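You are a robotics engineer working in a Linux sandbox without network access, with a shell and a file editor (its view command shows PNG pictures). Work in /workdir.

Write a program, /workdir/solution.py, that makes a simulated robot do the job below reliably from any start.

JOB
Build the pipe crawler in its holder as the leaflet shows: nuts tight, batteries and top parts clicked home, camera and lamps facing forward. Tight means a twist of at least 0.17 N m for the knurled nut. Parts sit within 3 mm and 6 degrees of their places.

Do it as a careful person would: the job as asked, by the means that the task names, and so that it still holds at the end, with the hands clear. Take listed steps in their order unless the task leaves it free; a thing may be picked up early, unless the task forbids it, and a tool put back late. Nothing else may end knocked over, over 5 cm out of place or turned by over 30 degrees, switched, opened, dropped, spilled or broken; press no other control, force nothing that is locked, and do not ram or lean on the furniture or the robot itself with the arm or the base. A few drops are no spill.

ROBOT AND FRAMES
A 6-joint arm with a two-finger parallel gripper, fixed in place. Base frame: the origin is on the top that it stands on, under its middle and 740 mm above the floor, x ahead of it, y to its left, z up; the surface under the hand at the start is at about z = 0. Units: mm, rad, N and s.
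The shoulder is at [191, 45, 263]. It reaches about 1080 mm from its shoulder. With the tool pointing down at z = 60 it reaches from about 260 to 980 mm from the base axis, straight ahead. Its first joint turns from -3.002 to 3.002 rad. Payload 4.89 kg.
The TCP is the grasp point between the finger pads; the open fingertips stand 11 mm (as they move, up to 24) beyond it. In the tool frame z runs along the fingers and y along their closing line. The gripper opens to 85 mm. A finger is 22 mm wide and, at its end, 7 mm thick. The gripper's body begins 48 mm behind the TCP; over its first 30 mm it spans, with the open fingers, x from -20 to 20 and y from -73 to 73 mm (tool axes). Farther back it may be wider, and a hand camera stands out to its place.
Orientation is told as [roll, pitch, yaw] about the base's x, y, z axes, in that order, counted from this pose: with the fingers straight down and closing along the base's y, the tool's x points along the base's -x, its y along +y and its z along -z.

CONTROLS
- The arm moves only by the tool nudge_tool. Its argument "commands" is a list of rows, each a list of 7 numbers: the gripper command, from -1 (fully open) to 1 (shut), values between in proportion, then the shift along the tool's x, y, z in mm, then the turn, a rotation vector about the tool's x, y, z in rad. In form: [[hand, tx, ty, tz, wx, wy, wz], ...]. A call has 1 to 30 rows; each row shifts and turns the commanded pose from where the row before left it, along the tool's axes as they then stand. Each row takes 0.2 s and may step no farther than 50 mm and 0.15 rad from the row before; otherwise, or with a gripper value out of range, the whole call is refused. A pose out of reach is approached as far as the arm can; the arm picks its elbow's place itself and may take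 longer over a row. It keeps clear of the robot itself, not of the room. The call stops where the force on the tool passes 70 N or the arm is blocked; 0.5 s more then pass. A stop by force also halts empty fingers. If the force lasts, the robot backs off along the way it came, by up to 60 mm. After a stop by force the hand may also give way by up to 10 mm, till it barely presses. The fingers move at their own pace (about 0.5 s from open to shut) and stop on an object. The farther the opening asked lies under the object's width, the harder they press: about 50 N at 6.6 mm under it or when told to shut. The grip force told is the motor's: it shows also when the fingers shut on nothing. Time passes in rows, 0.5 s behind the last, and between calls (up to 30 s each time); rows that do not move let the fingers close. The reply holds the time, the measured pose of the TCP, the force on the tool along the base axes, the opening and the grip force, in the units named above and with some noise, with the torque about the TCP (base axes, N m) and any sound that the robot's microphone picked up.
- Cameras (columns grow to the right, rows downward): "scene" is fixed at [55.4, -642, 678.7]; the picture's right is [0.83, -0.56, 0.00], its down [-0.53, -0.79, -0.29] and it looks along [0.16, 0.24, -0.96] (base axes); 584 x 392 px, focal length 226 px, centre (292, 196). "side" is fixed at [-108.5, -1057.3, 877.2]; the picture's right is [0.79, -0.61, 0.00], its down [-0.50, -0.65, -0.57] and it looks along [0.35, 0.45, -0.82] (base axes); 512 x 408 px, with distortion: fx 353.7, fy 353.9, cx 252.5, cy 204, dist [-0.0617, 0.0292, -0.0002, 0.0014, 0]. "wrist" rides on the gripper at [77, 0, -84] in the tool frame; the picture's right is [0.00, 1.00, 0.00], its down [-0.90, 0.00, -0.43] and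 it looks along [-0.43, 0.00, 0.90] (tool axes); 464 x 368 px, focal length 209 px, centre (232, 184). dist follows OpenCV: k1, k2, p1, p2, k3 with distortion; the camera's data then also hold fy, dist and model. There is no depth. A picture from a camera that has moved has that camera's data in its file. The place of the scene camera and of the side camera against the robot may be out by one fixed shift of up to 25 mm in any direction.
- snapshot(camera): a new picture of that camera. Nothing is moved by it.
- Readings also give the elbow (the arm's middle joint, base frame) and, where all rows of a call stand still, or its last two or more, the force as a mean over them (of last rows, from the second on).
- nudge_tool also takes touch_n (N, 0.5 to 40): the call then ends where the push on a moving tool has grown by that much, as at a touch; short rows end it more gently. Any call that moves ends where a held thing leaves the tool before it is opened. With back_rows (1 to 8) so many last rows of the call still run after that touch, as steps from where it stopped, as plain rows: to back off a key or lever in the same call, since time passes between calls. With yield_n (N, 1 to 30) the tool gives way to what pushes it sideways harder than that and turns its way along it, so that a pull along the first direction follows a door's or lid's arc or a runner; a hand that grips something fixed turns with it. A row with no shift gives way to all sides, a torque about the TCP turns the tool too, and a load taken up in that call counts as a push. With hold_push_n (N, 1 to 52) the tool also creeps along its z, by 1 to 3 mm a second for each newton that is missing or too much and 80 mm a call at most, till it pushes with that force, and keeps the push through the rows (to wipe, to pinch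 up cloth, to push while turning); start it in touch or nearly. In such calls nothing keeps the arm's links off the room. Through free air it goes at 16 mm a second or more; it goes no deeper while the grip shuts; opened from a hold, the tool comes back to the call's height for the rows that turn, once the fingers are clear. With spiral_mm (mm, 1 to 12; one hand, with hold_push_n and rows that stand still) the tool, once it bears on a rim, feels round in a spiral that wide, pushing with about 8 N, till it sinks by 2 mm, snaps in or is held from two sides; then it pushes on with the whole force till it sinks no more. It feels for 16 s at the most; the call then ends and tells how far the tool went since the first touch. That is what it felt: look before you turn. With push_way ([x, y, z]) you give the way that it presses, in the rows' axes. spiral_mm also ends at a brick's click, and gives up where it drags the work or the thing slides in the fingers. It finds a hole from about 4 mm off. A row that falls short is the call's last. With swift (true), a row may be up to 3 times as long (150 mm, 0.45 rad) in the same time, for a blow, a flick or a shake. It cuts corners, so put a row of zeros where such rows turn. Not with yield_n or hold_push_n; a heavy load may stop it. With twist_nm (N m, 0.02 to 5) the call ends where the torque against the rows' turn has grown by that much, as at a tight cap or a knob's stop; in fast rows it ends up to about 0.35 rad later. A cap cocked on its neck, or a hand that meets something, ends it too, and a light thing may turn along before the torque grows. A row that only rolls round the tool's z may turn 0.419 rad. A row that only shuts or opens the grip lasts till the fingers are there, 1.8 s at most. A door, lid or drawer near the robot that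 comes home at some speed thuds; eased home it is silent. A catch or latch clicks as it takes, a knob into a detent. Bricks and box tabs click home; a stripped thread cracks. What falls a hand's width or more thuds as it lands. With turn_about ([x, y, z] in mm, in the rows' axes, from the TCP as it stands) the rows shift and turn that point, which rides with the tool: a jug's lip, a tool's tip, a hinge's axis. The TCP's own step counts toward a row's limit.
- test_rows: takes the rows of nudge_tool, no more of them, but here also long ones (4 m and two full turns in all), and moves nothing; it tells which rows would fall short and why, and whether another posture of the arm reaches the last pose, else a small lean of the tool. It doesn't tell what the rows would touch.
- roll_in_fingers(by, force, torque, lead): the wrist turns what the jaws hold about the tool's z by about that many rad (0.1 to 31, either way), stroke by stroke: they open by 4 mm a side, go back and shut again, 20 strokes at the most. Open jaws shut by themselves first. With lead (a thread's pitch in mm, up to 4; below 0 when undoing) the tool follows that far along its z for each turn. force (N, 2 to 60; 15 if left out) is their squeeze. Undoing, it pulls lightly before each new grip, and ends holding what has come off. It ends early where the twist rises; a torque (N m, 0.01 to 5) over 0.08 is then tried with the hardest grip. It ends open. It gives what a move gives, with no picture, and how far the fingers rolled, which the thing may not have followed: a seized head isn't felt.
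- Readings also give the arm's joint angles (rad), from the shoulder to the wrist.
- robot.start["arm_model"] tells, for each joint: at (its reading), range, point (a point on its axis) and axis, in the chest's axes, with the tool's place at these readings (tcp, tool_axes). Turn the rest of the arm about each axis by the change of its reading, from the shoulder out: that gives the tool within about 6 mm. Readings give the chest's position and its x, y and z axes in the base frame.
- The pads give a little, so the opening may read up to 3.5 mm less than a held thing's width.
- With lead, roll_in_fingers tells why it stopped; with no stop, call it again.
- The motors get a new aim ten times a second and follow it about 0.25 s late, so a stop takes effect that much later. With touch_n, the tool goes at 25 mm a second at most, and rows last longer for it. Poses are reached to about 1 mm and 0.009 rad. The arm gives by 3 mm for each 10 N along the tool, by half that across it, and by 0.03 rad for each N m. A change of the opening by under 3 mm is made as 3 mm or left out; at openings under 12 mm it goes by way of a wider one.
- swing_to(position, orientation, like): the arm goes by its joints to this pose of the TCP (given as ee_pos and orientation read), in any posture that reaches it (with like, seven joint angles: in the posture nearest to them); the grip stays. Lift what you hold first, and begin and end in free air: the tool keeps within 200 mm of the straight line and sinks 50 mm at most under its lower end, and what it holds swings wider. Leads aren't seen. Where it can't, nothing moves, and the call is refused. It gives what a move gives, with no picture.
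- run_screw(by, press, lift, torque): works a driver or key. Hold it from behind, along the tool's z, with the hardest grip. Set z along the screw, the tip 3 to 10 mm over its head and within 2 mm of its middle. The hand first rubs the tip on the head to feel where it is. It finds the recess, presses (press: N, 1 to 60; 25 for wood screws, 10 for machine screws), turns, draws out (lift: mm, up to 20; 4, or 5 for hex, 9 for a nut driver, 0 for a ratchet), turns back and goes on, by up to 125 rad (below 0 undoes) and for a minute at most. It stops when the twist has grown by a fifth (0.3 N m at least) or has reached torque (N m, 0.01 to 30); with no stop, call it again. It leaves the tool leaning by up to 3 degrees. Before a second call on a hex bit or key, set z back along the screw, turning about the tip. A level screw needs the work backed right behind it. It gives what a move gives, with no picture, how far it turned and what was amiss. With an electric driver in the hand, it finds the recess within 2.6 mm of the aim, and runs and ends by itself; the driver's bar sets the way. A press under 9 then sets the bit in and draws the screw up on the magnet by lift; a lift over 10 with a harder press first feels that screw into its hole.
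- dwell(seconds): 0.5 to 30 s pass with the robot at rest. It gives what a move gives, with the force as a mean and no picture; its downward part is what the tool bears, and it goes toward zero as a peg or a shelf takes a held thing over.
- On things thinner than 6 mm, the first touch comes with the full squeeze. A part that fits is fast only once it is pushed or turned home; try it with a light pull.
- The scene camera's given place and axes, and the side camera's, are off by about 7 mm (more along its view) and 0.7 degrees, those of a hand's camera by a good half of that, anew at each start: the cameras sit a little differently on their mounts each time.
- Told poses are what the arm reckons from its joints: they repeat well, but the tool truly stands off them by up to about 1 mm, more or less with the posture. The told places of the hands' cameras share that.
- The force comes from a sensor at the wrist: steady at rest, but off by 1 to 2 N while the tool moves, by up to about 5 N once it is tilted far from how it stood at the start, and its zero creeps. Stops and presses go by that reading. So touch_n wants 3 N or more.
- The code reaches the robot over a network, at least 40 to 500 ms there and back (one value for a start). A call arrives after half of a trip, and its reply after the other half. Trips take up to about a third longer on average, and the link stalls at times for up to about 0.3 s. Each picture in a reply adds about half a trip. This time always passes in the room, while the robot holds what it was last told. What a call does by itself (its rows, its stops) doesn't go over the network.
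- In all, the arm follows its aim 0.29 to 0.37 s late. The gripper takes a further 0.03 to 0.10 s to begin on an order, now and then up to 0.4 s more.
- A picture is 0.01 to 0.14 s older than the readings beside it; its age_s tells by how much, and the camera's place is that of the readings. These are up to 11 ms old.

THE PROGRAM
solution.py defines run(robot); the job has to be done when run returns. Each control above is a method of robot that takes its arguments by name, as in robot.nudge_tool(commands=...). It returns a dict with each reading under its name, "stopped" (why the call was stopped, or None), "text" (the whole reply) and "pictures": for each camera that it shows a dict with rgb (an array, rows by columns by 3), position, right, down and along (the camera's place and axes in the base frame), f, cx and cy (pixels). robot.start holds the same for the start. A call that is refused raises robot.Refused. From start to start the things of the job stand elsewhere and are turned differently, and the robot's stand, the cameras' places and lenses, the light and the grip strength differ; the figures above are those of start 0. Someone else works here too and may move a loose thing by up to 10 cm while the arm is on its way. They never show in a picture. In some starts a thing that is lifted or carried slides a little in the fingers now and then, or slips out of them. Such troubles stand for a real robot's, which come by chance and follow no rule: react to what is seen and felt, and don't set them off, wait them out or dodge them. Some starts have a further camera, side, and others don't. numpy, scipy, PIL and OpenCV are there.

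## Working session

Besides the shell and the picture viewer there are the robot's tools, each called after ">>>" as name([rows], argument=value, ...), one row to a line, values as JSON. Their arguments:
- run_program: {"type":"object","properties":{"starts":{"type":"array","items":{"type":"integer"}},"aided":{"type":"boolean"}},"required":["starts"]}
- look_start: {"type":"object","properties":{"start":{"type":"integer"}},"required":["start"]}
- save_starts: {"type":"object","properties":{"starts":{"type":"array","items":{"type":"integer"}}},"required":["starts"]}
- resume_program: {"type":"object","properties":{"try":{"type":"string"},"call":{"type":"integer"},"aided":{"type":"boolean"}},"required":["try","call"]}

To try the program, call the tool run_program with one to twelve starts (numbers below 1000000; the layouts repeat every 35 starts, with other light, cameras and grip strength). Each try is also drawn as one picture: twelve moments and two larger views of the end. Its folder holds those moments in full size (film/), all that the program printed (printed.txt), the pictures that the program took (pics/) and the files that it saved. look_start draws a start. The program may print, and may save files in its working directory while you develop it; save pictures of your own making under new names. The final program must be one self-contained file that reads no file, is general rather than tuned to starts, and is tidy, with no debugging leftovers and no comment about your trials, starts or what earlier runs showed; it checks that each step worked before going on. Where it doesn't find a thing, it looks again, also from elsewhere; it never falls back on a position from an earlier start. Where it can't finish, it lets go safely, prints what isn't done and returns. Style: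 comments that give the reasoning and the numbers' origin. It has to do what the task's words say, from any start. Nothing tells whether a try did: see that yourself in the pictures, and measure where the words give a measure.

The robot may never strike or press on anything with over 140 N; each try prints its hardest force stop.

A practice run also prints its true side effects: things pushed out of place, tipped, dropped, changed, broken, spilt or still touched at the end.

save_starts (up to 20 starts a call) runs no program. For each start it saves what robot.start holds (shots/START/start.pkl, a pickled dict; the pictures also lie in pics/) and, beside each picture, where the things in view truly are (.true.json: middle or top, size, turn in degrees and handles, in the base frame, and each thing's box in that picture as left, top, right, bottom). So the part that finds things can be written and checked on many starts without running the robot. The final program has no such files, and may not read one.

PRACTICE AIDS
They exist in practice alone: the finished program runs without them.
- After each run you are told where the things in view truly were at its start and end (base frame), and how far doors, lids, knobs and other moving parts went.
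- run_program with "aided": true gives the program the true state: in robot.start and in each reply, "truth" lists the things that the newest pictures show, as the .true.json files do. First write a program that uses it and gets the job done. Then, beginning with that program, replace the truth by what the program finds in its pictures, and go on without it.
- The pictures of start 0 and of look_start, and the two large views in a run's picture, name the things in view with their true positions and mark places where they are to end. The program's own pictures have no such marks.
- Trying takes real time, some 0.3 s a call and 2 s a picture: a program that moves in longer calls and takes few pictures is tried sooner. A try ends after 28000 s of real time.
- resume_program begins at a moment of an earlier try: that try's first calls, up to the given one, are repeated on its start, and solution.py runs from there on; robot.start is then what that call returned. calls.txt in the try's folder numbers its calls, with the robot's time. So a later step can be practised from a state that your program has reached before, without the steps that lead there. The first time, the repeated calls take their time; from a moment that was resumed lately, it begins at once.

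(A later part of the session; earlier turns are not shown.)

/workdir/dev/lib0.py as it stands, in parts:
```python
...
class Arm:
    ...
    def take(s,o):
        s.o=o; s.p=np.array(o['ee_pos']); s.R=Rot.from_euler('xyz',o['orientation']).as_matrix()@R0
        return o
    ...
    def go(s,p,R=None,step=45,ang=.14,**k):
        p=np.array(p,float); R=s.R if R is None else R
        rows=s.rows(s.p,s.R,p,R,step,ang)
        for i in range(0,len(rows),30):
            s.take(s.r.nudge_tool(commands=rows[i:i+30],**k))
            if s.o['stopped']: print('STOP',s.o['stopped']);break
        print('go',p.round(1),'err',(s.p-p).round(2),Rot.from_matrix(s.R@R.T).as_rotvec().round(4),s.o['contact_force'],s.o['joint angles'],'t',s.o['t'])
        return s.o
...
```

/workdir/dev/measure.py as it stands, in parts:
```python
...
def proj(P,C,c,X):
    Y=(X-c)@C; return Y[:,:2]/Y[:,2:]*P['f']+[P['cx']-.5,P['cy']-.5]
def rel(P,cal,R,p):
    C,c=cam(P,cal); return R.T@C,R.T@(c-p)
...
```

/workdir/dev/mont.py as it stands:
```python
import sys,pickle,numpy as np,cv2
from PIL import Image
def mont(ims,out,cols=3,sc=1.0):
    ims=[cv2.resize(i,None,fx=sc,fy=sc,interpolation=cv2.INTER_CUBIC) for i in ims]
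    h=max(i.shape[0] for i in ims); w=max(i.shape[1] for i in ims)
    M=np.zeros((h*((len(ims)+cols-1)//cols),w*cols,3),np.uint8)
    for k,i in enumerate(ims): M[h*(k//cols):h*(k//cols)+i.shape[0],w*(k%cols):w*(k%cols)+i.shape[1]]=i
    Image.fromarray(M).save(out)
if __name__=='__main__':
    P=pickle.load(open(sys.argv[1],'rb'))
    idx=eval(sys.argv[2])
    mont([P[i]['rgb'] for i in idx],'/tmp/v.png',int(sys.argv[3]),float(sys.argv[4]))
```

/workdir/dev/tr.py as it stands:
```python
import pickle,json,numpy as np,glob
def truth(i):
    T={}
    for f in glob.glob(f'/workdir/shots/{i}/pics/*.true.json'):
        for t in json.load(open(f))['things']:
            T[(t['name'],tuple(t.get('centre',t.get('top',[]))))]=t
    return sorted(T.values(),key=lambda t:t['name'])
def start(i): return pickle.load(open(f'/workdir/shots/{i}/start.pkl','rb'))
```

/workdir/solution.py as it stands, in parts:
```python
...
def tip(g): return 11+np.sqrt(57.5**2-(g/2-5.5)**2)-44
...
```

```bash
cd /workdir; R=$(ls -d runs/* | tail -1); sed -e "s/'//g; s/stopped: None, //; s/contact_force/F/; s/orientation/o/; s/finger_//g" $R/printed.txt | sed -E 's/\[[-0-9.]+, [-0-9.]+, 0.0, [-0-9., ]+\] t/ t/' | head -75 | cut -c1-260; python3 dev/mont.py $R/pics.pkl "range(16)" 4 1
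```

```text
zero {t: 1.1, ee_pos: [355.7, -452.2, 316.7], o: [0.0, 0.0, -0.002], F: [-0.1, 0.0, -0.1], mean force: [-0.02, -0.06, -0.05], moment: [0.0, -0.01, -0.01], gap: 85.1, force: 0.2}
zero {t: 2.2, ee_pos: [355.7, -452.2, 316.6], o: [0.0, 0.0, -0.002], F: [0.0, 0.0, 0.2], mean force: [0.0, -0.07, -0.01], moment: [-0.01, 0.01, 0.0], gap: 85.1, force: 0.1}
zero {t: 3.5, ee_pos: [355.7, -452.2, 316.7], o: [0.0, 0.0, -0.002], F: [0.0, -0.1, -0.2], mean force: [-0.03, -0.05, -0.06], moment: [0.01, 0.0, 0.0], gap: 85.1, force: 0.0}
x 0.2 {t: 4.8, ee_pos: [355.7, -452.2, 316.6], o: [0.0, 0.0, -0.002], F: [0.0, -0.1, -0.1], moment: [0.01, 0.0, 0.0], gap: 85.1, force: 0.1}
x 0.2 {t: 6.0, ee_pos: [355.7, -452.2, 316.6], o: [0.0, 0.0, -0.002], F: [0.0, -0.1, 0.0], moment: [0.01, 0.0, 0.0], gap: 85.1, force: 0.0}
x 0.2 {t: 7.2, ee_pos: [355.7, -452.2, 316.7], o: [0.0, 0.0, -0.002], F: [-0.2, 0.0, 0.0], moment: [0.0, -0.03, 0.0], gap: 85.1, force: 0.1}
x -0.2 {t: 8.4, ee_pos: [355.7, -452.2, 316.7], o: [0.0, 0.0, -0.002], F: [-0.1, 0.0, 0.0], moment: [0.01, 0.0, 0.0], gap: 85.1, force: 0.0}
x -0.2 {t: 9.7, ee_pos: [355.7, -452.2, 316.7], o: [0.0, 0.0, -0.002], F: [-0.1, 0.0, 0.0], moment: [0.0, -0.01, 0.0], gap: 85.1, force: 0.1}
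x -0.2 {t: 10.8, ee_pos: [355.7, -452.2, 316.6], o: [0.0, 0.0, -0.002], F: [-0.1, 0.0, 0.0], moment: [0.0, -0.01, 0.01], gap: 85.1, force: 0.1}
x 1 {t: 12.1, ee_pos: [354.5, -452.6, 316.2], o: [0.0, -0.002, -0.002], F: [0.1, 0.1, -0.1], moment: [-0.01, 0.02, -0.01], gap: 85.1, force: 0.1}
x -1 {t: 13.3, ee_pos: [355.9, -452.6, 316.5], o: [0.0, 0.0, -0.002], F: [-0.2, 0.3, -0.2], moment: [-0.04, -0.02, 0.0], gap: 85.1, force: 0.0}
rx 0.003 {t: 14.5, ee_pos: [355.9, -452.6, 316.5], o: [0.0, 0.0, -0.002], F: [-0.2, 0.2, -0.2], moment: [-0.03, -0.02, 0.0], gap: 85.1, force: 0.1}
rx 0.003 {t: 15.7, ee_pos: [355.9, -452.6, 316.5], o: [0.0, 0.0, -0.002], F: [-0.3, 0.2, -0.3], moment: [-0.03, -0.04, 0.0], gap: 85.1, force: 0.1}
rx -0.003 {t: 16.9, ee_pos: [355.9, -452.6, 316.5], o: [0.0, 0.0, -0.002], F: [-0.2, 0.2, -0.3], moment: [-0.03, -0.02, 0.0], gap: 85.1, force: 0.0}
rx -0.003 {t: 18.1, ee_pos: [355.9, -452.6, 316.5], o: [0.0, 0.0, -0.002], F: [0.0, 0.5, -0.2], moment: [-0.06, 0.0, 0.0], gap: 85.1, force: 0.0}
real 9.112583875656128
go [ 100. -480.  100.] err [-0.8  0.5 -0.8] [ 0.0007  0.0027 -0.0018] [0.9, -0.1, 0.2]  t 20.9
go [ 100. -480.  100.] err [ 1.1 -0.6  0. ] [ 0.0017  0.001  -0.0018] [0.4, -0.4, -0.4]  t 22.1
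go [ 100. -480.  100.] err [0.2 0.1 0. ] [ 0.0017  0.001  -0.0018] [0.3, -0.3, -0.3]  t 23.4
go [ 100. -480.  100.] err [-0.7  0.7  0.1] [-0.003  -0.0087  0.0082] [0.3, 0.0, -0.8]  t 24.6
gap 85 {t: 25.8, ee_pos: [99.3, -479.3, 100.1], o: [0.003, -0.007, -1.04], F: [0.4, -0.1, -0.9], mean force: [0.39, -0.17, -0.74], moment: [0.02, 0.07, 0.0], gap: 85.1, force: 0.1}
gap 70 {t: 27.8, ee_pos: [99.3, -479.3, 100.1], o: [0.003, -0.007, -1.04], F: [0.5, -0.1, -0.8], mean force: [0.38, -0.15, -0.74], moment: [0.02, 0.08, 0.0], gap: 70.1, force: 0.1}
gap 58 {t: 29.9, ee_pos: [99.3, -479.3, 100.1], o: [0.003, -0.007, -1.04], F: [0.2, -0.2, -0.8], mean force: [0.38, -0.16, -0.75], moment: [0.04, 0.04, -0.01], gap: 57.9, force: 0.0}
gap 45 {t: 32.0, ee_pos: [99.3, -479.3, 100.1], o: [0.003, -0.007, -1.04], F: [0.6, -0.2, -0.7], mean force: [0.33, -0.17, -0.74], moment: [0.04, 0.08, -0.01], gap: 45.1, force: 0.1}
gap 36 {t: 34.2, ee_pos: [99.3, -479.3, 100.1], o: [0.003, -0.007, -1.04], F: [0.4, -0.2, -0.8], mean force: [0.34, -0.16, -0.76], moment: [0.05, 0.06, 0.0], gap: 36.0, force: 0.1}
gap 24 {t: 36.1, ee_pos: [99.3, -479.3, 100.1], o: [0.003, -0.007, -1.04], F: [0.2, -0.3, -0.7], mean force: [0.35, -0.19, -0.75], moment: [0.06, 0.04, -0.01], gap: 24.0, force: 0.1}
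gap 16 {t: 38.2, ee_pos: [99.3, -479.3, 100.1], o: [0.003, -0.007, -1.04], F: [0.3, -0.4, -0.8], mean force: [0.37, -0.15, -0.76], moment: [0.06, 0.05, -0.01], gap: 16.0, force: 0.2}
gap 0 {t: 40.2, ee_pos: [99.3, -479.3, 100.1], o: [0.003, -0.007, -1.04], F: [0.2, -0.1, -0.9], mean force: [0.38, -0.12, -0.78], moment: [0.02, 0.04, -0.01], gap: 0.0, force: 38.3}
real 24.806087255477905
gap 0 {t: 42.0, ee_pos: [99.3, -479.3, 100.1], o: [0.003, -0.007, -1.04], F: [0.1, -0.1, -0.7], mean force: [0.36, -0.09, -0.76], moment: [0.03, 0.03, 0.0], gap: 0.0, force: 37.9}
go [ 100.  -480.    29.2] err [ 0.3  -0.4  -0.34] [ 0.0017  0.001  -0.0018] [-0.3, -0.4, 0.1]  t 43.5
touch 24.2 {stopped: "stopped in row 16: the force on the tool changed by as much as was asked; the commanded pose now lies on the rows line, as far along as the tool got", t: 47.6, ee_pos: [100.2, -479.9, 24.0], o: [0.0, 0.0, -1.049], F: [-0.6, -0.5, 0.7], mo
go [ 100. -480.   40.] err [-0.3 -0.8  0.2] [-0.001   0.0017  0.    ] [0.3, -0.3, -0.7]  t 48.8
gap 24 {t: 50.3, ee_pos: [99.7, -480.7, 39.9], o: [0.0, 0.0, -1.049], F: [0.3, -0.2, -0.7], mean force: [0.42, -0.28, -0.78], moment: [0.04, 0.04, -0.01], gap: 24.0, force: 0.1}
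go [ 100.  -480.    29.1] err [0.2  0.3  0.27] [ 0.      0.     -0.0018] [-0.6, 0.3, -0.5]  t 51.5
touch 24.1 {stopped: "stopped in row 14: the force on the tool changed by as much as was asked; the commanded pose now lies on the rows line, as far along as the tool got", t: 55.2, ee_pos: [100.1, -479.5, 24.2], o: [0.0, 0.0, -1.049], F: [0.1, 0.0, 0.6], mome
go [ 100. -480.   40.] err [0.  0.3 0.1] [-0.001   0.0017  0.    ] [-0.3, 0.1, -0.9]  t 56.4
gap 45 {t: 57.8, ee_pos: [100.1, -479.7, 40.0], o: [0.0, 0.0, -1.049], F: [-0.1, 0.1, -1.0], mean force: [-0.27, 0.1, -0.91], moment: [-0.02, -0.01, -0.01], gap: 44.8, force: 0.0}
go [ 100.  -480.    26.9] err [0.2  0.2  0.27] [ 0.      0.     -0.0018] [0.3, -0.5, 0.3]  t 59.1
touch 21.9 {stopped: "stopped in row 15: the force on the tool changed by as much as was asked; the commanded pose now lies on the rows line, as far along as the tool got", t: 63.0, ee_pos: [100.4, -480.9, 22.0], o: [0.0, 0.0, -1.049], F: [-0.1, -0.4, 0.7], mo
go [ 100. -480.   40.] err [0.2 0.5 0.3] [-0.0027  0.0007 -0.    ] [0.3, 1.0, -0.4]  t 64.2
gap 58 {t: 65.7, ee_pos: [99.9, -479.4, 39.7], o: [-0.002, 0.0, -1.049], F: [0.3, 0.7, -0.5], mean force: [0.34, 0.59, -0.53], moment: [-0.09, 0.04, 0.0], gap: 57.9, force: 0.0}
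go [ 100.  -480.    24.5] err [0.   0.4  0.62] [ 0.      0.     -0.0018] [0.2, -0.2, 0.5]  t 67.0
touch 19.5 {stopped: "stopped in row 16: the force on the tool changed by as much as was asked; the commanded pose now lies on the rows line, as far along as the tool got", t: 71.0, ee_pos: [100.0, -479.7, 19.5], o: [0.0, 0.0, -1.049], F: [0.2, -0.7, 0.6], mom
go [ 100. -480.   40.] err [ 0.2 -0.7  0.1] [-0.0027  0.0007 -0.    ] [-0.1, -0.6, -0.9]  t 72.2
gap 85 {t: 73.7, ee_pos: [100.2, -480.6, 39.8], o: [0.0, 0.0, -1.049], F: [-0.2, -0.6, -0.8], mean force: [-0.27, -0.52, -0.82], moment: [0.07, -0.04, -0.01], gap: 84.8, force: 0.1}
go [ 100. -480.   16.] err [-0.5   0.    0.49] [0.0017 0.001  0.0092] [-0.4, -0.3, -0.1]  t 74.9
touch 11.0 {stopped: "stopped in row 15: the force on the tool changed by as much as was asked; the commanded pose now lies on the rows line, as far along as the tool got", t: 78.9, ee_pos: [99.4, -480.1, 11.2], o: [0.0, 0.0, -1.04], F: [-0.8, -0.5, 0.5], mome
go [ 100. -480.   40.] err [0.4 0.5 0. ] [0. 0. 0.] [-0.2, -0.4, -1.1]  t 80.0
go [ 100. -480.  150.] err [ 0.1 -0.1  0.1] [0. 0. 0.] [-0.1, -0.1, -0.7]  t 81.6
gap 36 {t: 83.3, ee_pos: [100.0, -480.3, 149.8], o: [0.0, 0.0, -1.04], F: [0.0, -0.2, -0.9], mean force: [-0.03, -0.13, -0.77], moment: [0.03, 0.0, -0.02], gap: 36.5, force: 0.0}
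go [ 299.4 -277.6  146.4] err [0.24 0.06 0.45] [ 0.0001 -0.0045 -0.0039] [-0.6, -0.5, -0.3]  t 85.9
go [ 299.4 -277.6   76.4] err [-0.76  0.26  0.25] [0.0027 0.001  0.0051] [0.0, -0.2, -0.2]  t 87.4
go [ 299.4 -277.6   66.4] err [ 0.14 -0.64 -0.15] [ 0.0018 -0.0009 -0.0029] [-0.4, -0.1, 0.0]  t 88.6
go [ 299.4 -277.6   66.4] err [ 0.14 -0.64 -0.05] [ 0.0018 -0.0009 -0.0029] [-0.3, 0.0, -0.3]  t 89.9
gap 0 {t: 91.4, ee_pos: [299.4, -278.0, 66.5], o: [-0.007, 0.002, -0.449], F: [0.2, 0.0, -0.2], mean force: [-0.02, 0.18, 0.65], moment: [0.07, 0.01, 0.0], gap: 16.8, force: 49.4}
[ 3.46337070e-03 -3.93819289e+01  3.37765727e+01]
go [ 299.4 -277.6  146.4] err [ 0.14 -0.04  0.05] [ 0.0045 -0.0021  0.0051] [0.2, -0.3, -2.6]  t 93.4
lifted {t: 95.0, ee_pos: [299.5, -277.6, 146.4], o: [0.005, 0.0, -0.44], F: [0.1, -0.2, -2.9], mean force: [0.12, -0.32, -2.75], moment: [0.09, -0.01, -0.01], gap: 16.8, force: 50.1}
go [ 308.9 -440.   153.8] err [-0.52  0.16  0.32] [-0.009   0.002  -0.0002] [0.0, -0.1, -2.0]  t 97.8
go [ 308.9 -440.    85.8] err [ 0.18  0.46 -0.68] [ 0.005  -0.     -0.0002] [-0.4, -0.2, -1.4]  t 99.2
go [ 308.9 -440.    85.8] err [-0.62 -0.34  0.22] [ 0.005  -0.     -0.0002] [-0.2, -0.4, -1.5]  t 100.5
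touch {stopped: "stopped in row 18: the force on the tool changed by as much as was asked; the commanded pose now lies on the rows line, as far along as the tool got", t: 105.7, ee_pos: [308.8, -440.2, 71.7], o: [-0.004, 0.004, -1.571], F: [0.0, 1.3, 4.2], mom
axle z [ 269.28330913 -440.05401342   38.08150761]
gap 30 {t: 107.0, ee_pos: [308.9, -440.1, 71.6], o: [0.002, -0.002, -1.572], F: [-0.1, 0.0, -0.1], mean force: [0.02, -0.09, -0.14], moment: [0.01, -0.02, 0.0], gap: 30.1, force: 0.0}
go [ 308.9 -440.   143.8] err [0.18 0.26 0.52] [ 0.005  -0.002  -0.0002] [-0.1, -0.3, -0.8]  t 108.5
gap 50 {t: 110.4, ee_pos: [309.1, -440.0, 144.1], o: [0.002, 0.005, -1.573], F: [0.1, -0.5, -0.8], mean force: [-0.07, -0.5, -0.87], moment: [0.09, 0.01, -0.01], gap: 49.9, force: 0.0}
go [ 404.1 -202.8  132.3] err [-0.78  0.08 -0.84] [-0.0018  0.0008 -0.0013] [-0.5, -1.1, -0.6]  t 113.2
go [ 404.1 -202.8   52.3] err [ 0.32  0.08 -0.04] [-0.002   0.003   0.0007] [-0.5, -0.2, 0.4]  t 114.6
go [ 404.1 -202.8   42.3] err [-0.18  0.48  0.16] [ 0.0035 -0.0047 -0.0013] [0.2, -0.4, 0.1]  t 115.8
go [ 404.1 -202.8   42.3] err [ 0.12 -0.92 -0.04] [-0.0045 -0.0003 -0.0003] [-0.1, 0.0, -0.3]  t 117.0
gap 0 {t: 119.1, ee_pos: [404.0, -203.4, 42.1], o: [-0.002, 0.004, -0.389], F: [0.0, -0.9, -0.1], mean force: [-0.26, -0.29, 0.48], moment: [0.11, -0.04, -0.01], gap: 33.9, force: 49.7}
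[-7.28068676e-03  6.88219464e-01  4.20990154e+01]
go [ 404.1 -202.8  142.3] err [ 0.22  0.18 -0.04] [0.     0.0054 0.0007] [0.0, -0.4, -2.2]  t 121.4
lifted {t: 123.0, ee_pos: [404.4, -202.8, 142.7], o: [-0.002, 0.004, -0.389], F: [-0.2, -0.6, -2.1], mean force: [-0.05, -0.45, -1.97], moment: [0.09, -0.02, -0.01], gap: 33.9, force: 49.2}
```

View /tmp/v.png

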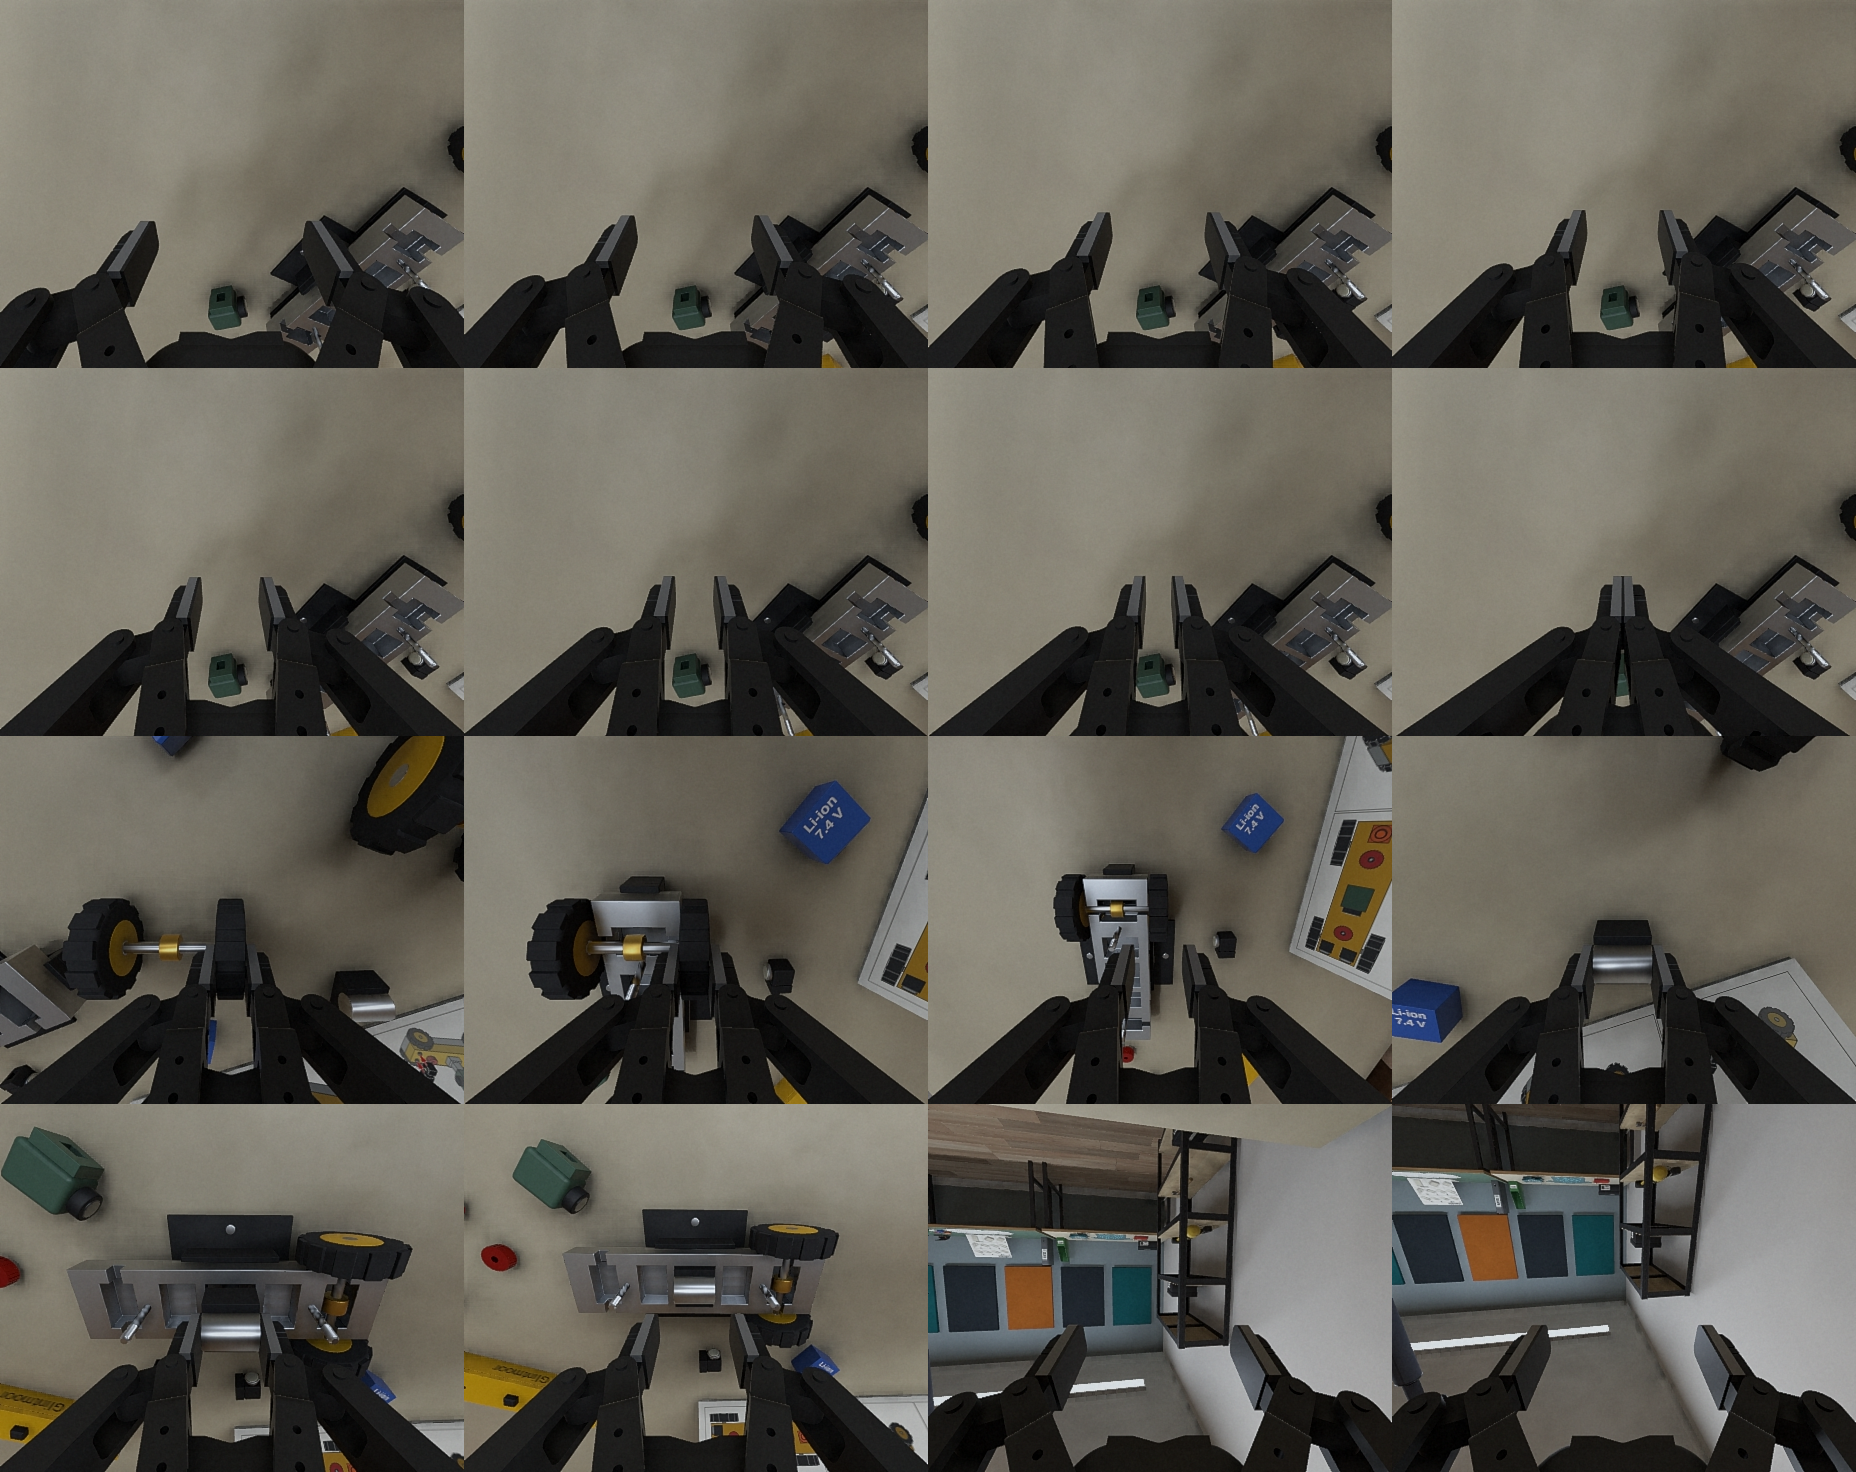

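```bash
mkdir -p /workdir/dev/src; cd /workdir/dev
cat > src/00_head.py <<'E'
"""Builds the pipe crawler in its holder, in the order of the leaflet.

Every thing is known by a small solid model. Fitting that model to the hand camera's pictures
gives its pose; the same models serve as obstacles for planning. A part that lies on its side,
or out of comfortable reach, is first stood on a free spot. It is then taken from straight above,
measured once more in the fingers, felt into its place and checked there.

Units are mm, rad and N. A pose is a 4 x 4 matrix, in the base frame unless said otherwise.
"""
import itertools

import cv2
import numpy as np
from scipy.spatial import ConvexHull
from scipy.spatial.transform import Rotation

DEG = np.pi / 180
X, Y, Z = np.eye(3)


class Setback(Exception):
    """A step did not work; looking again and planning anew may still get it done."""


# ---------------------------------------------------------------------------------------- poses

def shift(x=0.0, y=0.0, z=0.0):
    pose = np.eye(4)
    pose[:3, 3] = x, y, z
    return pose


def turn(vector):
    pose = np.eye(4)
    pose[:3, :3] = cv2.Rodrigues(np.asarray(vector, float))[0]
    return pose


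def frame(y_axis, z_axis, origin):
    """The pose with this z axis, and a y axis as near to the given one as can be."""
    z_axis = unit(z_axis)
    y_axis = unit(y_axis - z_axis * (y_axis @ z_axis))
    pose = shift(*origin)
    pose[:3, :3] = np.c_[np.cross(y_axis, z_axis), y_axis, z_axis]
    return pose


def inverse(pose):
    return np.linalg.inv(pose)


def apply(pose, points):
    return points @ pose[:3, :3].T + pose[:3, 3]


def unit(vectors):
    return vectors / (np.linalg.norm(vectors, axis=-1, keepdims=True) + 1e-12)


def turn_vector(pose):
    return Rotation.from_matrix(pose[:3, :3]).as_rotvec()


def angle_between(a, b):
    return np.arccos(np.clip(((a[:3, :3] * b[:3, :3]).sum() - 1) / 2, -1, 1))


def distance(a, b):
    return np.linalg.norm(a[:3, 3] - b[:3, 3])


def blend(a, b, share):
    """The pose that lies this share of the straight way from a to b."""
    pose = a @ turn(share * turn_vector(inverse(a) @ b))
    pose[:3, 3] += share * (b[:3, 3] - a[:3, 3])
    return pose


def wrap(angle):
    return (angle + np.pi) % (2 * np.pi) - np.pi


def ramp(value, zero, one):
    return np.clip((value - zero) / (one - zero), 0, 1)


E
cat > src/10_shapes.py <<'E'
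# --------------------------------------------------------------------------------------- shapes

BLACK, METAL, YELLOW, ORANGE, RED, GREEN, BLUE = range(7)


def box(x, y, z, rounding=0.0):
    """Corner points of a box. A span is (from, to), or one number for that much to each side."""
    spans = np.array([(-s, s) if np.isscalar(s) else s for s in (x, y, z)], float)
    signs = np.array(list(itertools.product((-1, 1), repeat=3)))
    half = (spans[:, 1] - spans[:, 0])[None] / 2
    if rounding:
        arcs = [v for v in itertools.product(range(3), repeat=3) if sum(v) == 2]
        half = half - rounding + rounding * unit(np.array(arcs, float))
    return spans.mean(1) + (signs[:, None] * half).reshape(-1, 3)


def rod(axis, span, radius, at=(0, 0), end_radius=None, sides=16):
    """Corner points of a cylinder or cone along the x, y or z axis (0, 1 or 2)."""
    angles = np.arange(sides) * 2 * np.pi / sides
    circle = np.c_[np.cos(angles), np.sin(angles)]
    return np.vstack([np.insert(circle * r + at, axis, level, axis=1)
                      for level, r in zip(span, (radius, end_radius or radius))])


class Shape:
    """A union of convex solids, each given as (colour, corner points).

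    Marks (holes, pockets, print) are solids that stand 0.2 mm proud of the face that bears them:
    so they show their outline and colour like any other solid. They are no obstacles.
    """

    def __init__(self, solids, marks=()):
        self.solids = list(solids)
        self.colours = np.array([colour for colour, _ in [*solids, *marks]])
        planes, edges = [], []
        for _, points in [*solids, *marks]:
            hull = ConvexHull(points)
            planes.append(np.unique(hull.equations.round(4), axis=0))
            normals = hull.equations[:, :3]
            for face, corner in np.ndindex(hull.neighbors.shape):
                other = hull.neighbors[face, corner]
                if face < other and normals[face] @ normals[other] < 0.9999:
                    ends = points[np.delete(hull.simplices[face], corner)]
                    edges.append([*ends, normals[face], normals[other]])
        self.planes = np.vstack(planes).astype(np.float32)
        self.first_plane = np.cumsum([0] + [len(p) for p in planes[:-1]])
        self.edges = np.array(edges)
        self.points = np.vstack([points for _, points in solids])
        self.low, self.high = self.points.min(0), self.points.max(0)
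        self.middle = (self.low + self.high) / 2
        self.radius = np.linalg.norm(self.points - self.middle, axis=1).max()

    def hit(self, eye, rays):
        """For each ray from the eye: how many ray lengths to the first solid, and its colour."""
        room = -(self.planes[:, :3] @ eye + self.planes[:, 3]).astype(np.float32)[:, None]
        rate = self.planes[:, :3] @ rays.T.astype(np.float32) + np.float32(1e-9)
        crossing = room / rate
        enter = np.maximum.reduceat(np.where(rate < 0, crossing, 0), self.first_plane)
        leave = np.minimum.reduceat(np.where(rate > 0, crossing, np.inf), self.first_plane)
        enter[enter >= leave] = np.inf
        depth = enter.min(0)
        return depth, np.where(np.isfinite(depth), self.colours[enter.argmin(0)], -1)

    def outline(self, eye, spacing):
        """Points on the contours and creases that the eye sees, and the edges' directions there."""
        start, end, left, right = self.edges.transpose(1, 0, 2)
        seen_left, seen_right = ((eye - start) * left).sum(1) > 0, ((eye - start) * right).sum(1) > 0
        crease = (left * right).sum(1) < 0.55
        shown = (seen_left ^ seen_right) | (seen_left & crease)
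        start, way = start[shown], (end - start)[shown]
        lengths = np.linalg.norm(way, axis=1)
        ends = np.cumsum(lengths)
        along = np.arange(spacing / 2, lengths.sum(), spacing)
        edge = np.searchsorted(ends, along)
        points = start[edge] + way[edge] * (1 - (ends[edge] - along) / lengths[edge])[:, None]
        free = self.hit(eye, points - eye)[0] > 1 - 0.15 / np.linalg.norm(points - eye, axis=1)
        return points[free], unit(way[edge][free])

    def clearance(self, points):
        """A lower bound of each point's distance from the shape; below 0 inside it."""
        heights = self.planes[:, :3] @ points.T + self.planes[:, 3:]
        return np.maximum.reduceat(heights, self.first_plane)[:len(self.solids)].min(0)


# The kit's dimensions, by photogrammetry with the hand camera. Each part's frame is as it sits
# in the crawler: x forward, z up, the origin in the middle of its foot (an axle's: on its axis).
BOTH = (-1, 1)
AXLE_X, STUD_X, BATTERY_X = 79, 60, 37
AXLE_Z, POCKET_FLOOR, HULL_TOP, COVER_TOP, STUD_TOP, MAST_TOP = 38, 27, 44, 72, 82, 112
LAMP_X, LAMP_Y, ANTENNA_X = 94, 16, -93
PEG = 6.5

# The hull's and the holder's origin is on the table.
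HULL_SOLIDS = [(METAL, box(110, 29, (22, HULL_TOP))),
               *[(METAL, rod(2, (HULL_TOP, STUD_TOP), 2.9, (s * STUD_X, 0), sides=10)) for s in BOTH]]
HULL_POCKETS = [(METAL, box((x - half, x + half), y, (40, HULL_TOP + 0.2))) for x, half, y in [
    (0, 17.8, 18.8), *[(s * BATTERY_X, 12.8, 18.8) for s in BOTH],
    *[(s * AXLE_X, half, y) for s in BOTH
      for half, y in ((11.8, 18.8), (4.8, (-28.8, -18.8)), (4.8, (18.8, 28.8)))]]]
HOLDER_SOLIDS = [(BLACK, box(50, 60, (0, 3))), (BLACK, box(115, 17, (0, 30)))]
HULL = Shape(HULL_SOLIDS, HULL_POCKETS)
HULL_IN_HOLDER = Shape(HULL_SOLIDS + HOLDER_SOLIDS, HULL_POCKETS)
AXLE = Shape([*[(BLACK, rod(1, (32 * s, 48 * s), 33, sides=24)) for s in BOTH],
              (METAL, rod(1, (-33, 33), 4, sides=10)), (YELLOW, rod(1, (-5.9, 5.9), 8.8))],
             [(YELLOW, rod(1, (31.6 * s, 48.4 * s), 18.8)) for s in BOTH])
MOTOR = Shape([(BLACK, box(16.8, 17.9, (0, 24))), (METAL, rod(0, (-17, 17), 12, (0, 25)))])
BATTERY = Shape([(BLUE, box(12, 17.9, (0.3, 36.9)))],
                [(METAL, box(12.2, 11.5, (27.5, 33))), (METAL, box(12.2, 9.5, (18.5, 24)))])
COVER = Shape([(YELLOW, box(109.8, 29, (0, 27.8))), (BLACK, box(6.8, 6.8, (27.8, 34))),
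               *[(BLACK, box(3.8, 3.8, (27.8, 34)) + (x, y, 0))
                 for x, y in ((ANTENNA_X, 0), (LAMP_X, LAMP_Y), (LAMP_X, -LAMP_Y))]],
              [(BLACK, rod(2, (20, 28), 3.8, (s * STUD_X, 0), sides=12)) for s in BOTH])
NUT = Shape([(RED, rod(2, (5.2, 15.2), 12.7, sides=24)), (METAL, rod(2, (0, 5.2), 7, sides=10))],
            [(BLACK, rod(2, (-0.2, 15.4), 3.2, sides=12))])
MAST = Shape([(METAL, box(13.8, 13.8, (0, 13.8))), (METAL, box(8.6, 8.6, (13.8, 39.8))),
              (BLACK, box(4.8, 4.8, (39.8, 47.3)))], [(BLACK, box(7.4, 7.4, (-0.2, 5)))])
HEAD = Shape([(GREEN, box(14, 14, (0, 9.1))), (GREEN, box((-20, 16), 16, (9.1, 40), 3.3)),
              (BLACK, rod(0, (16, 24.8), 11.9, (0, 25)))], [(BLACK, box(5.5, 5.5, (-0.2, 5)))])
LAMP = Shape([(BLACK, box(10, 10, (0, 9))), (BLACK, box(10, 10, (7, 27.7), 1.5)),
              (METAL, rod(0, (10, 14), 7.4, (0, 18.5)))], [(BLACK, box(4.5, 4.5, (-0.2, 5)))])
ANTENNA = Shape([(ORANGE, box(10.9, 10.9, (0, 9))), (ORANGE, rod(2, (9, 14), 10.7)),
                 (ORANGE, rod(2, (14, 18), 10.7, end_radius=6)),
                 (ORANGE, rod(2, (17, 55.5), 5.9, end_radius=4.9, sides=12))],
                [(BLACK, box(4.5, 4.5, (-0.2, 5)))])
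# An A3 sheet that leans back by 27 degrees, and the storage bin: both are only kept clear of.
LEAFLET = Shape([(METAL, apply(turn(-27 * DEG * X), box(210, (0, 2), (0, 297))))])
BIN = Shape([(RED, box(80, 120, (0, 125)))])


E
cat > src/30_arm.py <<'E'
# -------------------------------------------------------------------------------------- the arm

def fingertip(gap):
    """How far the fingertips stand beyond the TCP: they swing on 57.5 mm links, from 11 to 24."""
    return np.sqrt(57.5 ** 2 - (gap / 2 - 5.5) ** 2) - 33


def finger_solids(gap):
    """Pad, finger back, knuckle and the two links of each finger, as 8 corners in the tool frame."""
    y, z = gap / 2, fingertip(gap)

    def bar(half_x, y_from, z_from, y_to, z_to):
        return np.array([(x, span[side], level) for x in (-half_x, half_x) for side in (0, 1)
                         for span, level in ((y_from, z_from), (y_to, z_to))])

    finger = [box(11, (y, y + 7), (z - 38, z)),
              bar(8, (y + 7, y + 15), z - 38, (y + 7, y + 12), z - 10),
              box(14, (y + 1, y + 16), (z - 52, z - 37)),
              bar(20, (6, 21), -78, (y + 1, y + 15), z - 39),
              bar(14, (30, 73), -78 + (85 - gap) / 4, (y + 10, y + 33), z - 45)]
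    return [solid * (1, side, 1) for solid in finger for side in BOTH]


def lattice(corners, spacing):
    """Points all over the faces of a solid whose 8 corners come in the order of box()."""
    corners = corners.reshape(2, 2, 2, 3)
    counts = [int(np.linalg.norm(np.diff(corners, axis=k), axis=-1).max() / spacing) + 2
              for k in range(3)]
    weights = [np.linspace((1, 0), (0, 1), count) for count in counts]
    outer = np.ones(counts, bool)
    outer[1:-1, 1:-1, 1:-1] = False
    return np.einsum("ai,bj,ck,ijkn->abcn", *weights, corners)[outer]


@functools.lru_cache(maxsize=None)
def hand_balls(gap):
    """The hand as balls (x, y, z, radius) in the tool frame. The camera's size is generous."""
    def balls(points, radius):
        return np.c_[points, np.full(len(points), radius)]

    return np.vstack([*[balls(lattice(solid, 9), 0) for solid in finger_solids(gap)],
                      balls(lattice(box(16, 30, (-75, -52)), 12), 4),
                      balls(lattice(box(8, 60, (-88, -78)), 12), 12),
                      balls(np.linspace((0, 0, -100), (0, 0, -260), 9), 46),
                      balls(lattice(box((66, 98), 14, (-112, -84)), 12), 12),
                      balls(np.linspace((80, 0, -115), (40, 0, -145), 4), 20)])


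class Arm:
    """Closed-form kinematics, in the posture of the start: elbow up, wrist behind the tool."""

    def __init__(self, start):
        model = start["arm_model"]
        first, shoulder, _, elbow, wrist, bend, flange = np.array(model["point"])
        across = np.array(model["axis"][1])
        self.origin = first + start["chest position"]
        self.upper = np.linalg.norm(np.cross(elbow - shoulder, across))
        self.fore = np.linalg.norm(np.cross(wrist - elbow, across))
        self.offset = (flange - first) @ across
        self.link = np.linalg.norm(flange - bend)
        self.tool = np.linalg.norm(model["tcp"] - flange)

    def polar(self, point):
        x, y = point[:2] - self.origin[:2]
        return np.hypot(x, y), np.arctan2(y, x)

    def solve(self, pose, spare=0.0):
        """The six joint angles for a tool pose, or None. Spare is kept from the joints' ends."""
        flange = pose[:3, 3] - self.tool * pose[:3, 2]
        radius, bearing = self.polar(flange)
        if radius < self.offset + 60:
            return None
        pan = bearing - np.arcsin(self.offset / radius)
        cos, sin = np.cos(pan), np.sin(pan)
        axes = np.array([[cos, sin, 0], [-sin, cos, 0], [0, 0, 1]]) @ pose[:3, :3]
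        lean = np.arctan2(axes[0, 2], -axes[2, 2])
        link = np.array([np.cos(lean), 0, np.sin(lean)])
        out = np.sqrt(radius ** 2 - self.offset ** 2) - self.link * link[0]
        up = flange[2] - self.origin[2] - self.link * link[2]
        bent = (out ** 2 + up ** 2 - self.upper ** 2 - self.fore ** 2) / (2 * self.upper * self.fore)
        elbow, bend = np.arccos(np.clip([bent, axes[1, 2]], -1, 1))
        lift = np.arctan2(out, up) - np.arctan2(self.fore * np.sin(elbow), self.upper + self.fore * bent)
        roll = np.arctan2(link @ axes[:, 1], -link @ axes[:, 0])
        joints = np.array([pan, lift, elbow, lift + elbow + lean, bend, roll])
        # The joints' ranges, cut where the arm is stretched, folded onto itself or singular.
        low, high = (-2.9, -1.0, 0.07, -0.3, 0.3, -3.0), (2.9, 1.9, 2.72, 3.9, 2.75, 3.0)
        return joints if np.all(joints - spare > low) and np.all(joints + spare < high) else None

    @staticmethod
    def orientation(joints):
        pan, lift, elbow, wrist, bend, roll = joints
        return (turn(pan * Z) @ turn((lift + elbow - wrist) * Y) @ turn((np.pi / 2 - bend) * X)
                @ turn(np.pi * Y) @ turn(roll * Z))

    def balls(self, joints):
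        """The upper arm and forearm (the first 24) and the wrist as balls (x, y, z, radius)."""
        pan, lift, elbow, wrist = joints[:4]
        lean = wrist - lift - elbow
        knee = self.upper * np.array([np.sin(lift), 0, np.cos(lift)])
        end = knee + self.fore * np.array([np.sin(lift + elbow), 0, np.cos(lift + elbow)])
        link, side = np.array([np.cos(lean), 0, np.sin(lean)]), self.offset * Y
        balls = np.vstack([np.linspace([*a, radius], [*b, radius], count) for a, b, radius, count in (
            (side, knee + side, 62, 12), (knee, end, 48, 12), (end - 20 * Y, end + side, 48, 6),
            (end + side - 20 * link, end + side + self.link * link, 48, 5))])
        balls[:, :3] = apply(shift(*self.origin) @ turn(pan * Z), balls[:, :3])
        return balls


E
sed -i 's/^import itertools/import functools\nimport itertools/' src/00_head.py
cat > t1.py <<'E'
import pickle,sys,time
for f in ('00_head','10_shapes','30_arm'): exec(open(f'/workdir/dev/src/{f}.py').read())
from tr import *
from mont import mont
R0=np.diag([-1.,1,-1])
A=Arm(start(0)); print(vars(A))
for i in (0,1,2,19):
    s=start(i); T=shift(*s['ee_pos']); T[:3,:3]=Rotation.from_euler('xyz',s['orientation']).as_matrix()@R0
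    q=A.solve(T); print(q.round(3),s['joint angles'],angle_between(A.orientation(q),T))
P=pickle.load(open('/workdir/runs/003_start0/pics.pkl','rb'))
for k in (4,9,13):
    T=shift(*P[k]['ee'][0]); T[:3,:3]=P[k]['ee'][1]; q=A.solve(T,-.1); print(q.round(3),angle_between(A.orientation(q),T))
print(len(hand_balls(40)))
import measure as M
cal=np.array([-0.2517,0.301,-2.8082,0.003,0.0093,-0.0034])
out=[]
PP=pickle.load(open('/workdir/runs/005_start0/pics.pkl','rb'))
for p in [PP[i] for i in (0,2,5)]:
    g=float(p['name'][3:]); C,c=M.rel(p,cal,p['ee'][1],p['ee'][0]); im=cv2.resize((255*(p['rgb']/255)**.6).astype(np.uint8),None,fx=2,fy=2)
    for S in finger_solids(g):
        u=M.proj(p,C,c,S); cv2.polylines(im,[cv2.convexHull(((u+.5)*2).astype(np.int32))],True,(0,255,0))
    out.append(im[300:])
def ov(p,S,T):
    C,c=M.rel(p,cal,T[:3,:3],T[:3,3]); pts,_=S.outline(c,2); im=cv2.resize((255*(p['rgb']/255)**.6).astype(np.uint8),None,fx=2,fy=2)
    for a in (M.proj(p,C,c,pts)+.5)*2: cv2.circle(im,tuple(a.astype(int).tolist()),1,(0,255,0),-1)
    return im
out.append(ov(P[1],LEAFLET,shift(565,-300)@turn(-88*DEG*Z)@shift(0,-96.5))[:436])
P4=pickle.load(open('/workdir/runs/004_start0/pics.pkl','rb'))
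H=shift(269.54,-518.96)@turn(-90*DEG*Z)
out.append(ov(P4[11],HULL_IN_HOLDER,H)[:436]); out.append(ov(PP[12],HULL_IN_HOLDER,H)[100:536])
mont(out,'/tmp/v.png',2)
# bin corners by triangulation: top corners from two cameras
E
python3 t1.py
```

```text
{'origin': array([ 6.020e+01, -1.000e-01,  2.629e+02]), 'upper': np.float64(425.0766403039744), 'fore': np.float64(392.0785969357758), 'offset': np.float64(134.10528), 'link': np.float64(141.39466043666567), 'tool': np.float64(142.00003521126322)}
[-1.243  0.143  2.039  2.182  1.571 -1.241] [-1.243, 0.124, 0.0, 1.775, 1.899, 1.569, -1.241] 0.0
[-1.165 -0.011  2.325  2.314  1.571 -1.167] [-1.166, -0.072, 0.0, 2.075, 2.004, 1.571, -1.168] 0.0
[ 0.281 -0.208  2.259  2.049  1.57   0.281] [0.281, -0.194, 0.0, 1.976, 1.782, 1.571, 0.281] 2.1073424255447017e-08
[-1.683 -0.085  2.177  2.092  1.571 -1.681] [-1.682, -0.082, 0.0, 1.897, 1.817, 1.571, -1.681] 0.0Traceback (most recent call last):
  File "/workdir/dev/t1.py", line 12, in <module>
    T=shift(*P[k]['ee'][0]); T[:3,:3]=P[k]['ee'][1]; q=A.solve(T,-.1); print(q.round(3),angle_between(A.orientation(q),T))
                                                                             ^^^^^^^
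AttributeError: 'NoneType' object has no attribute 'round'
```

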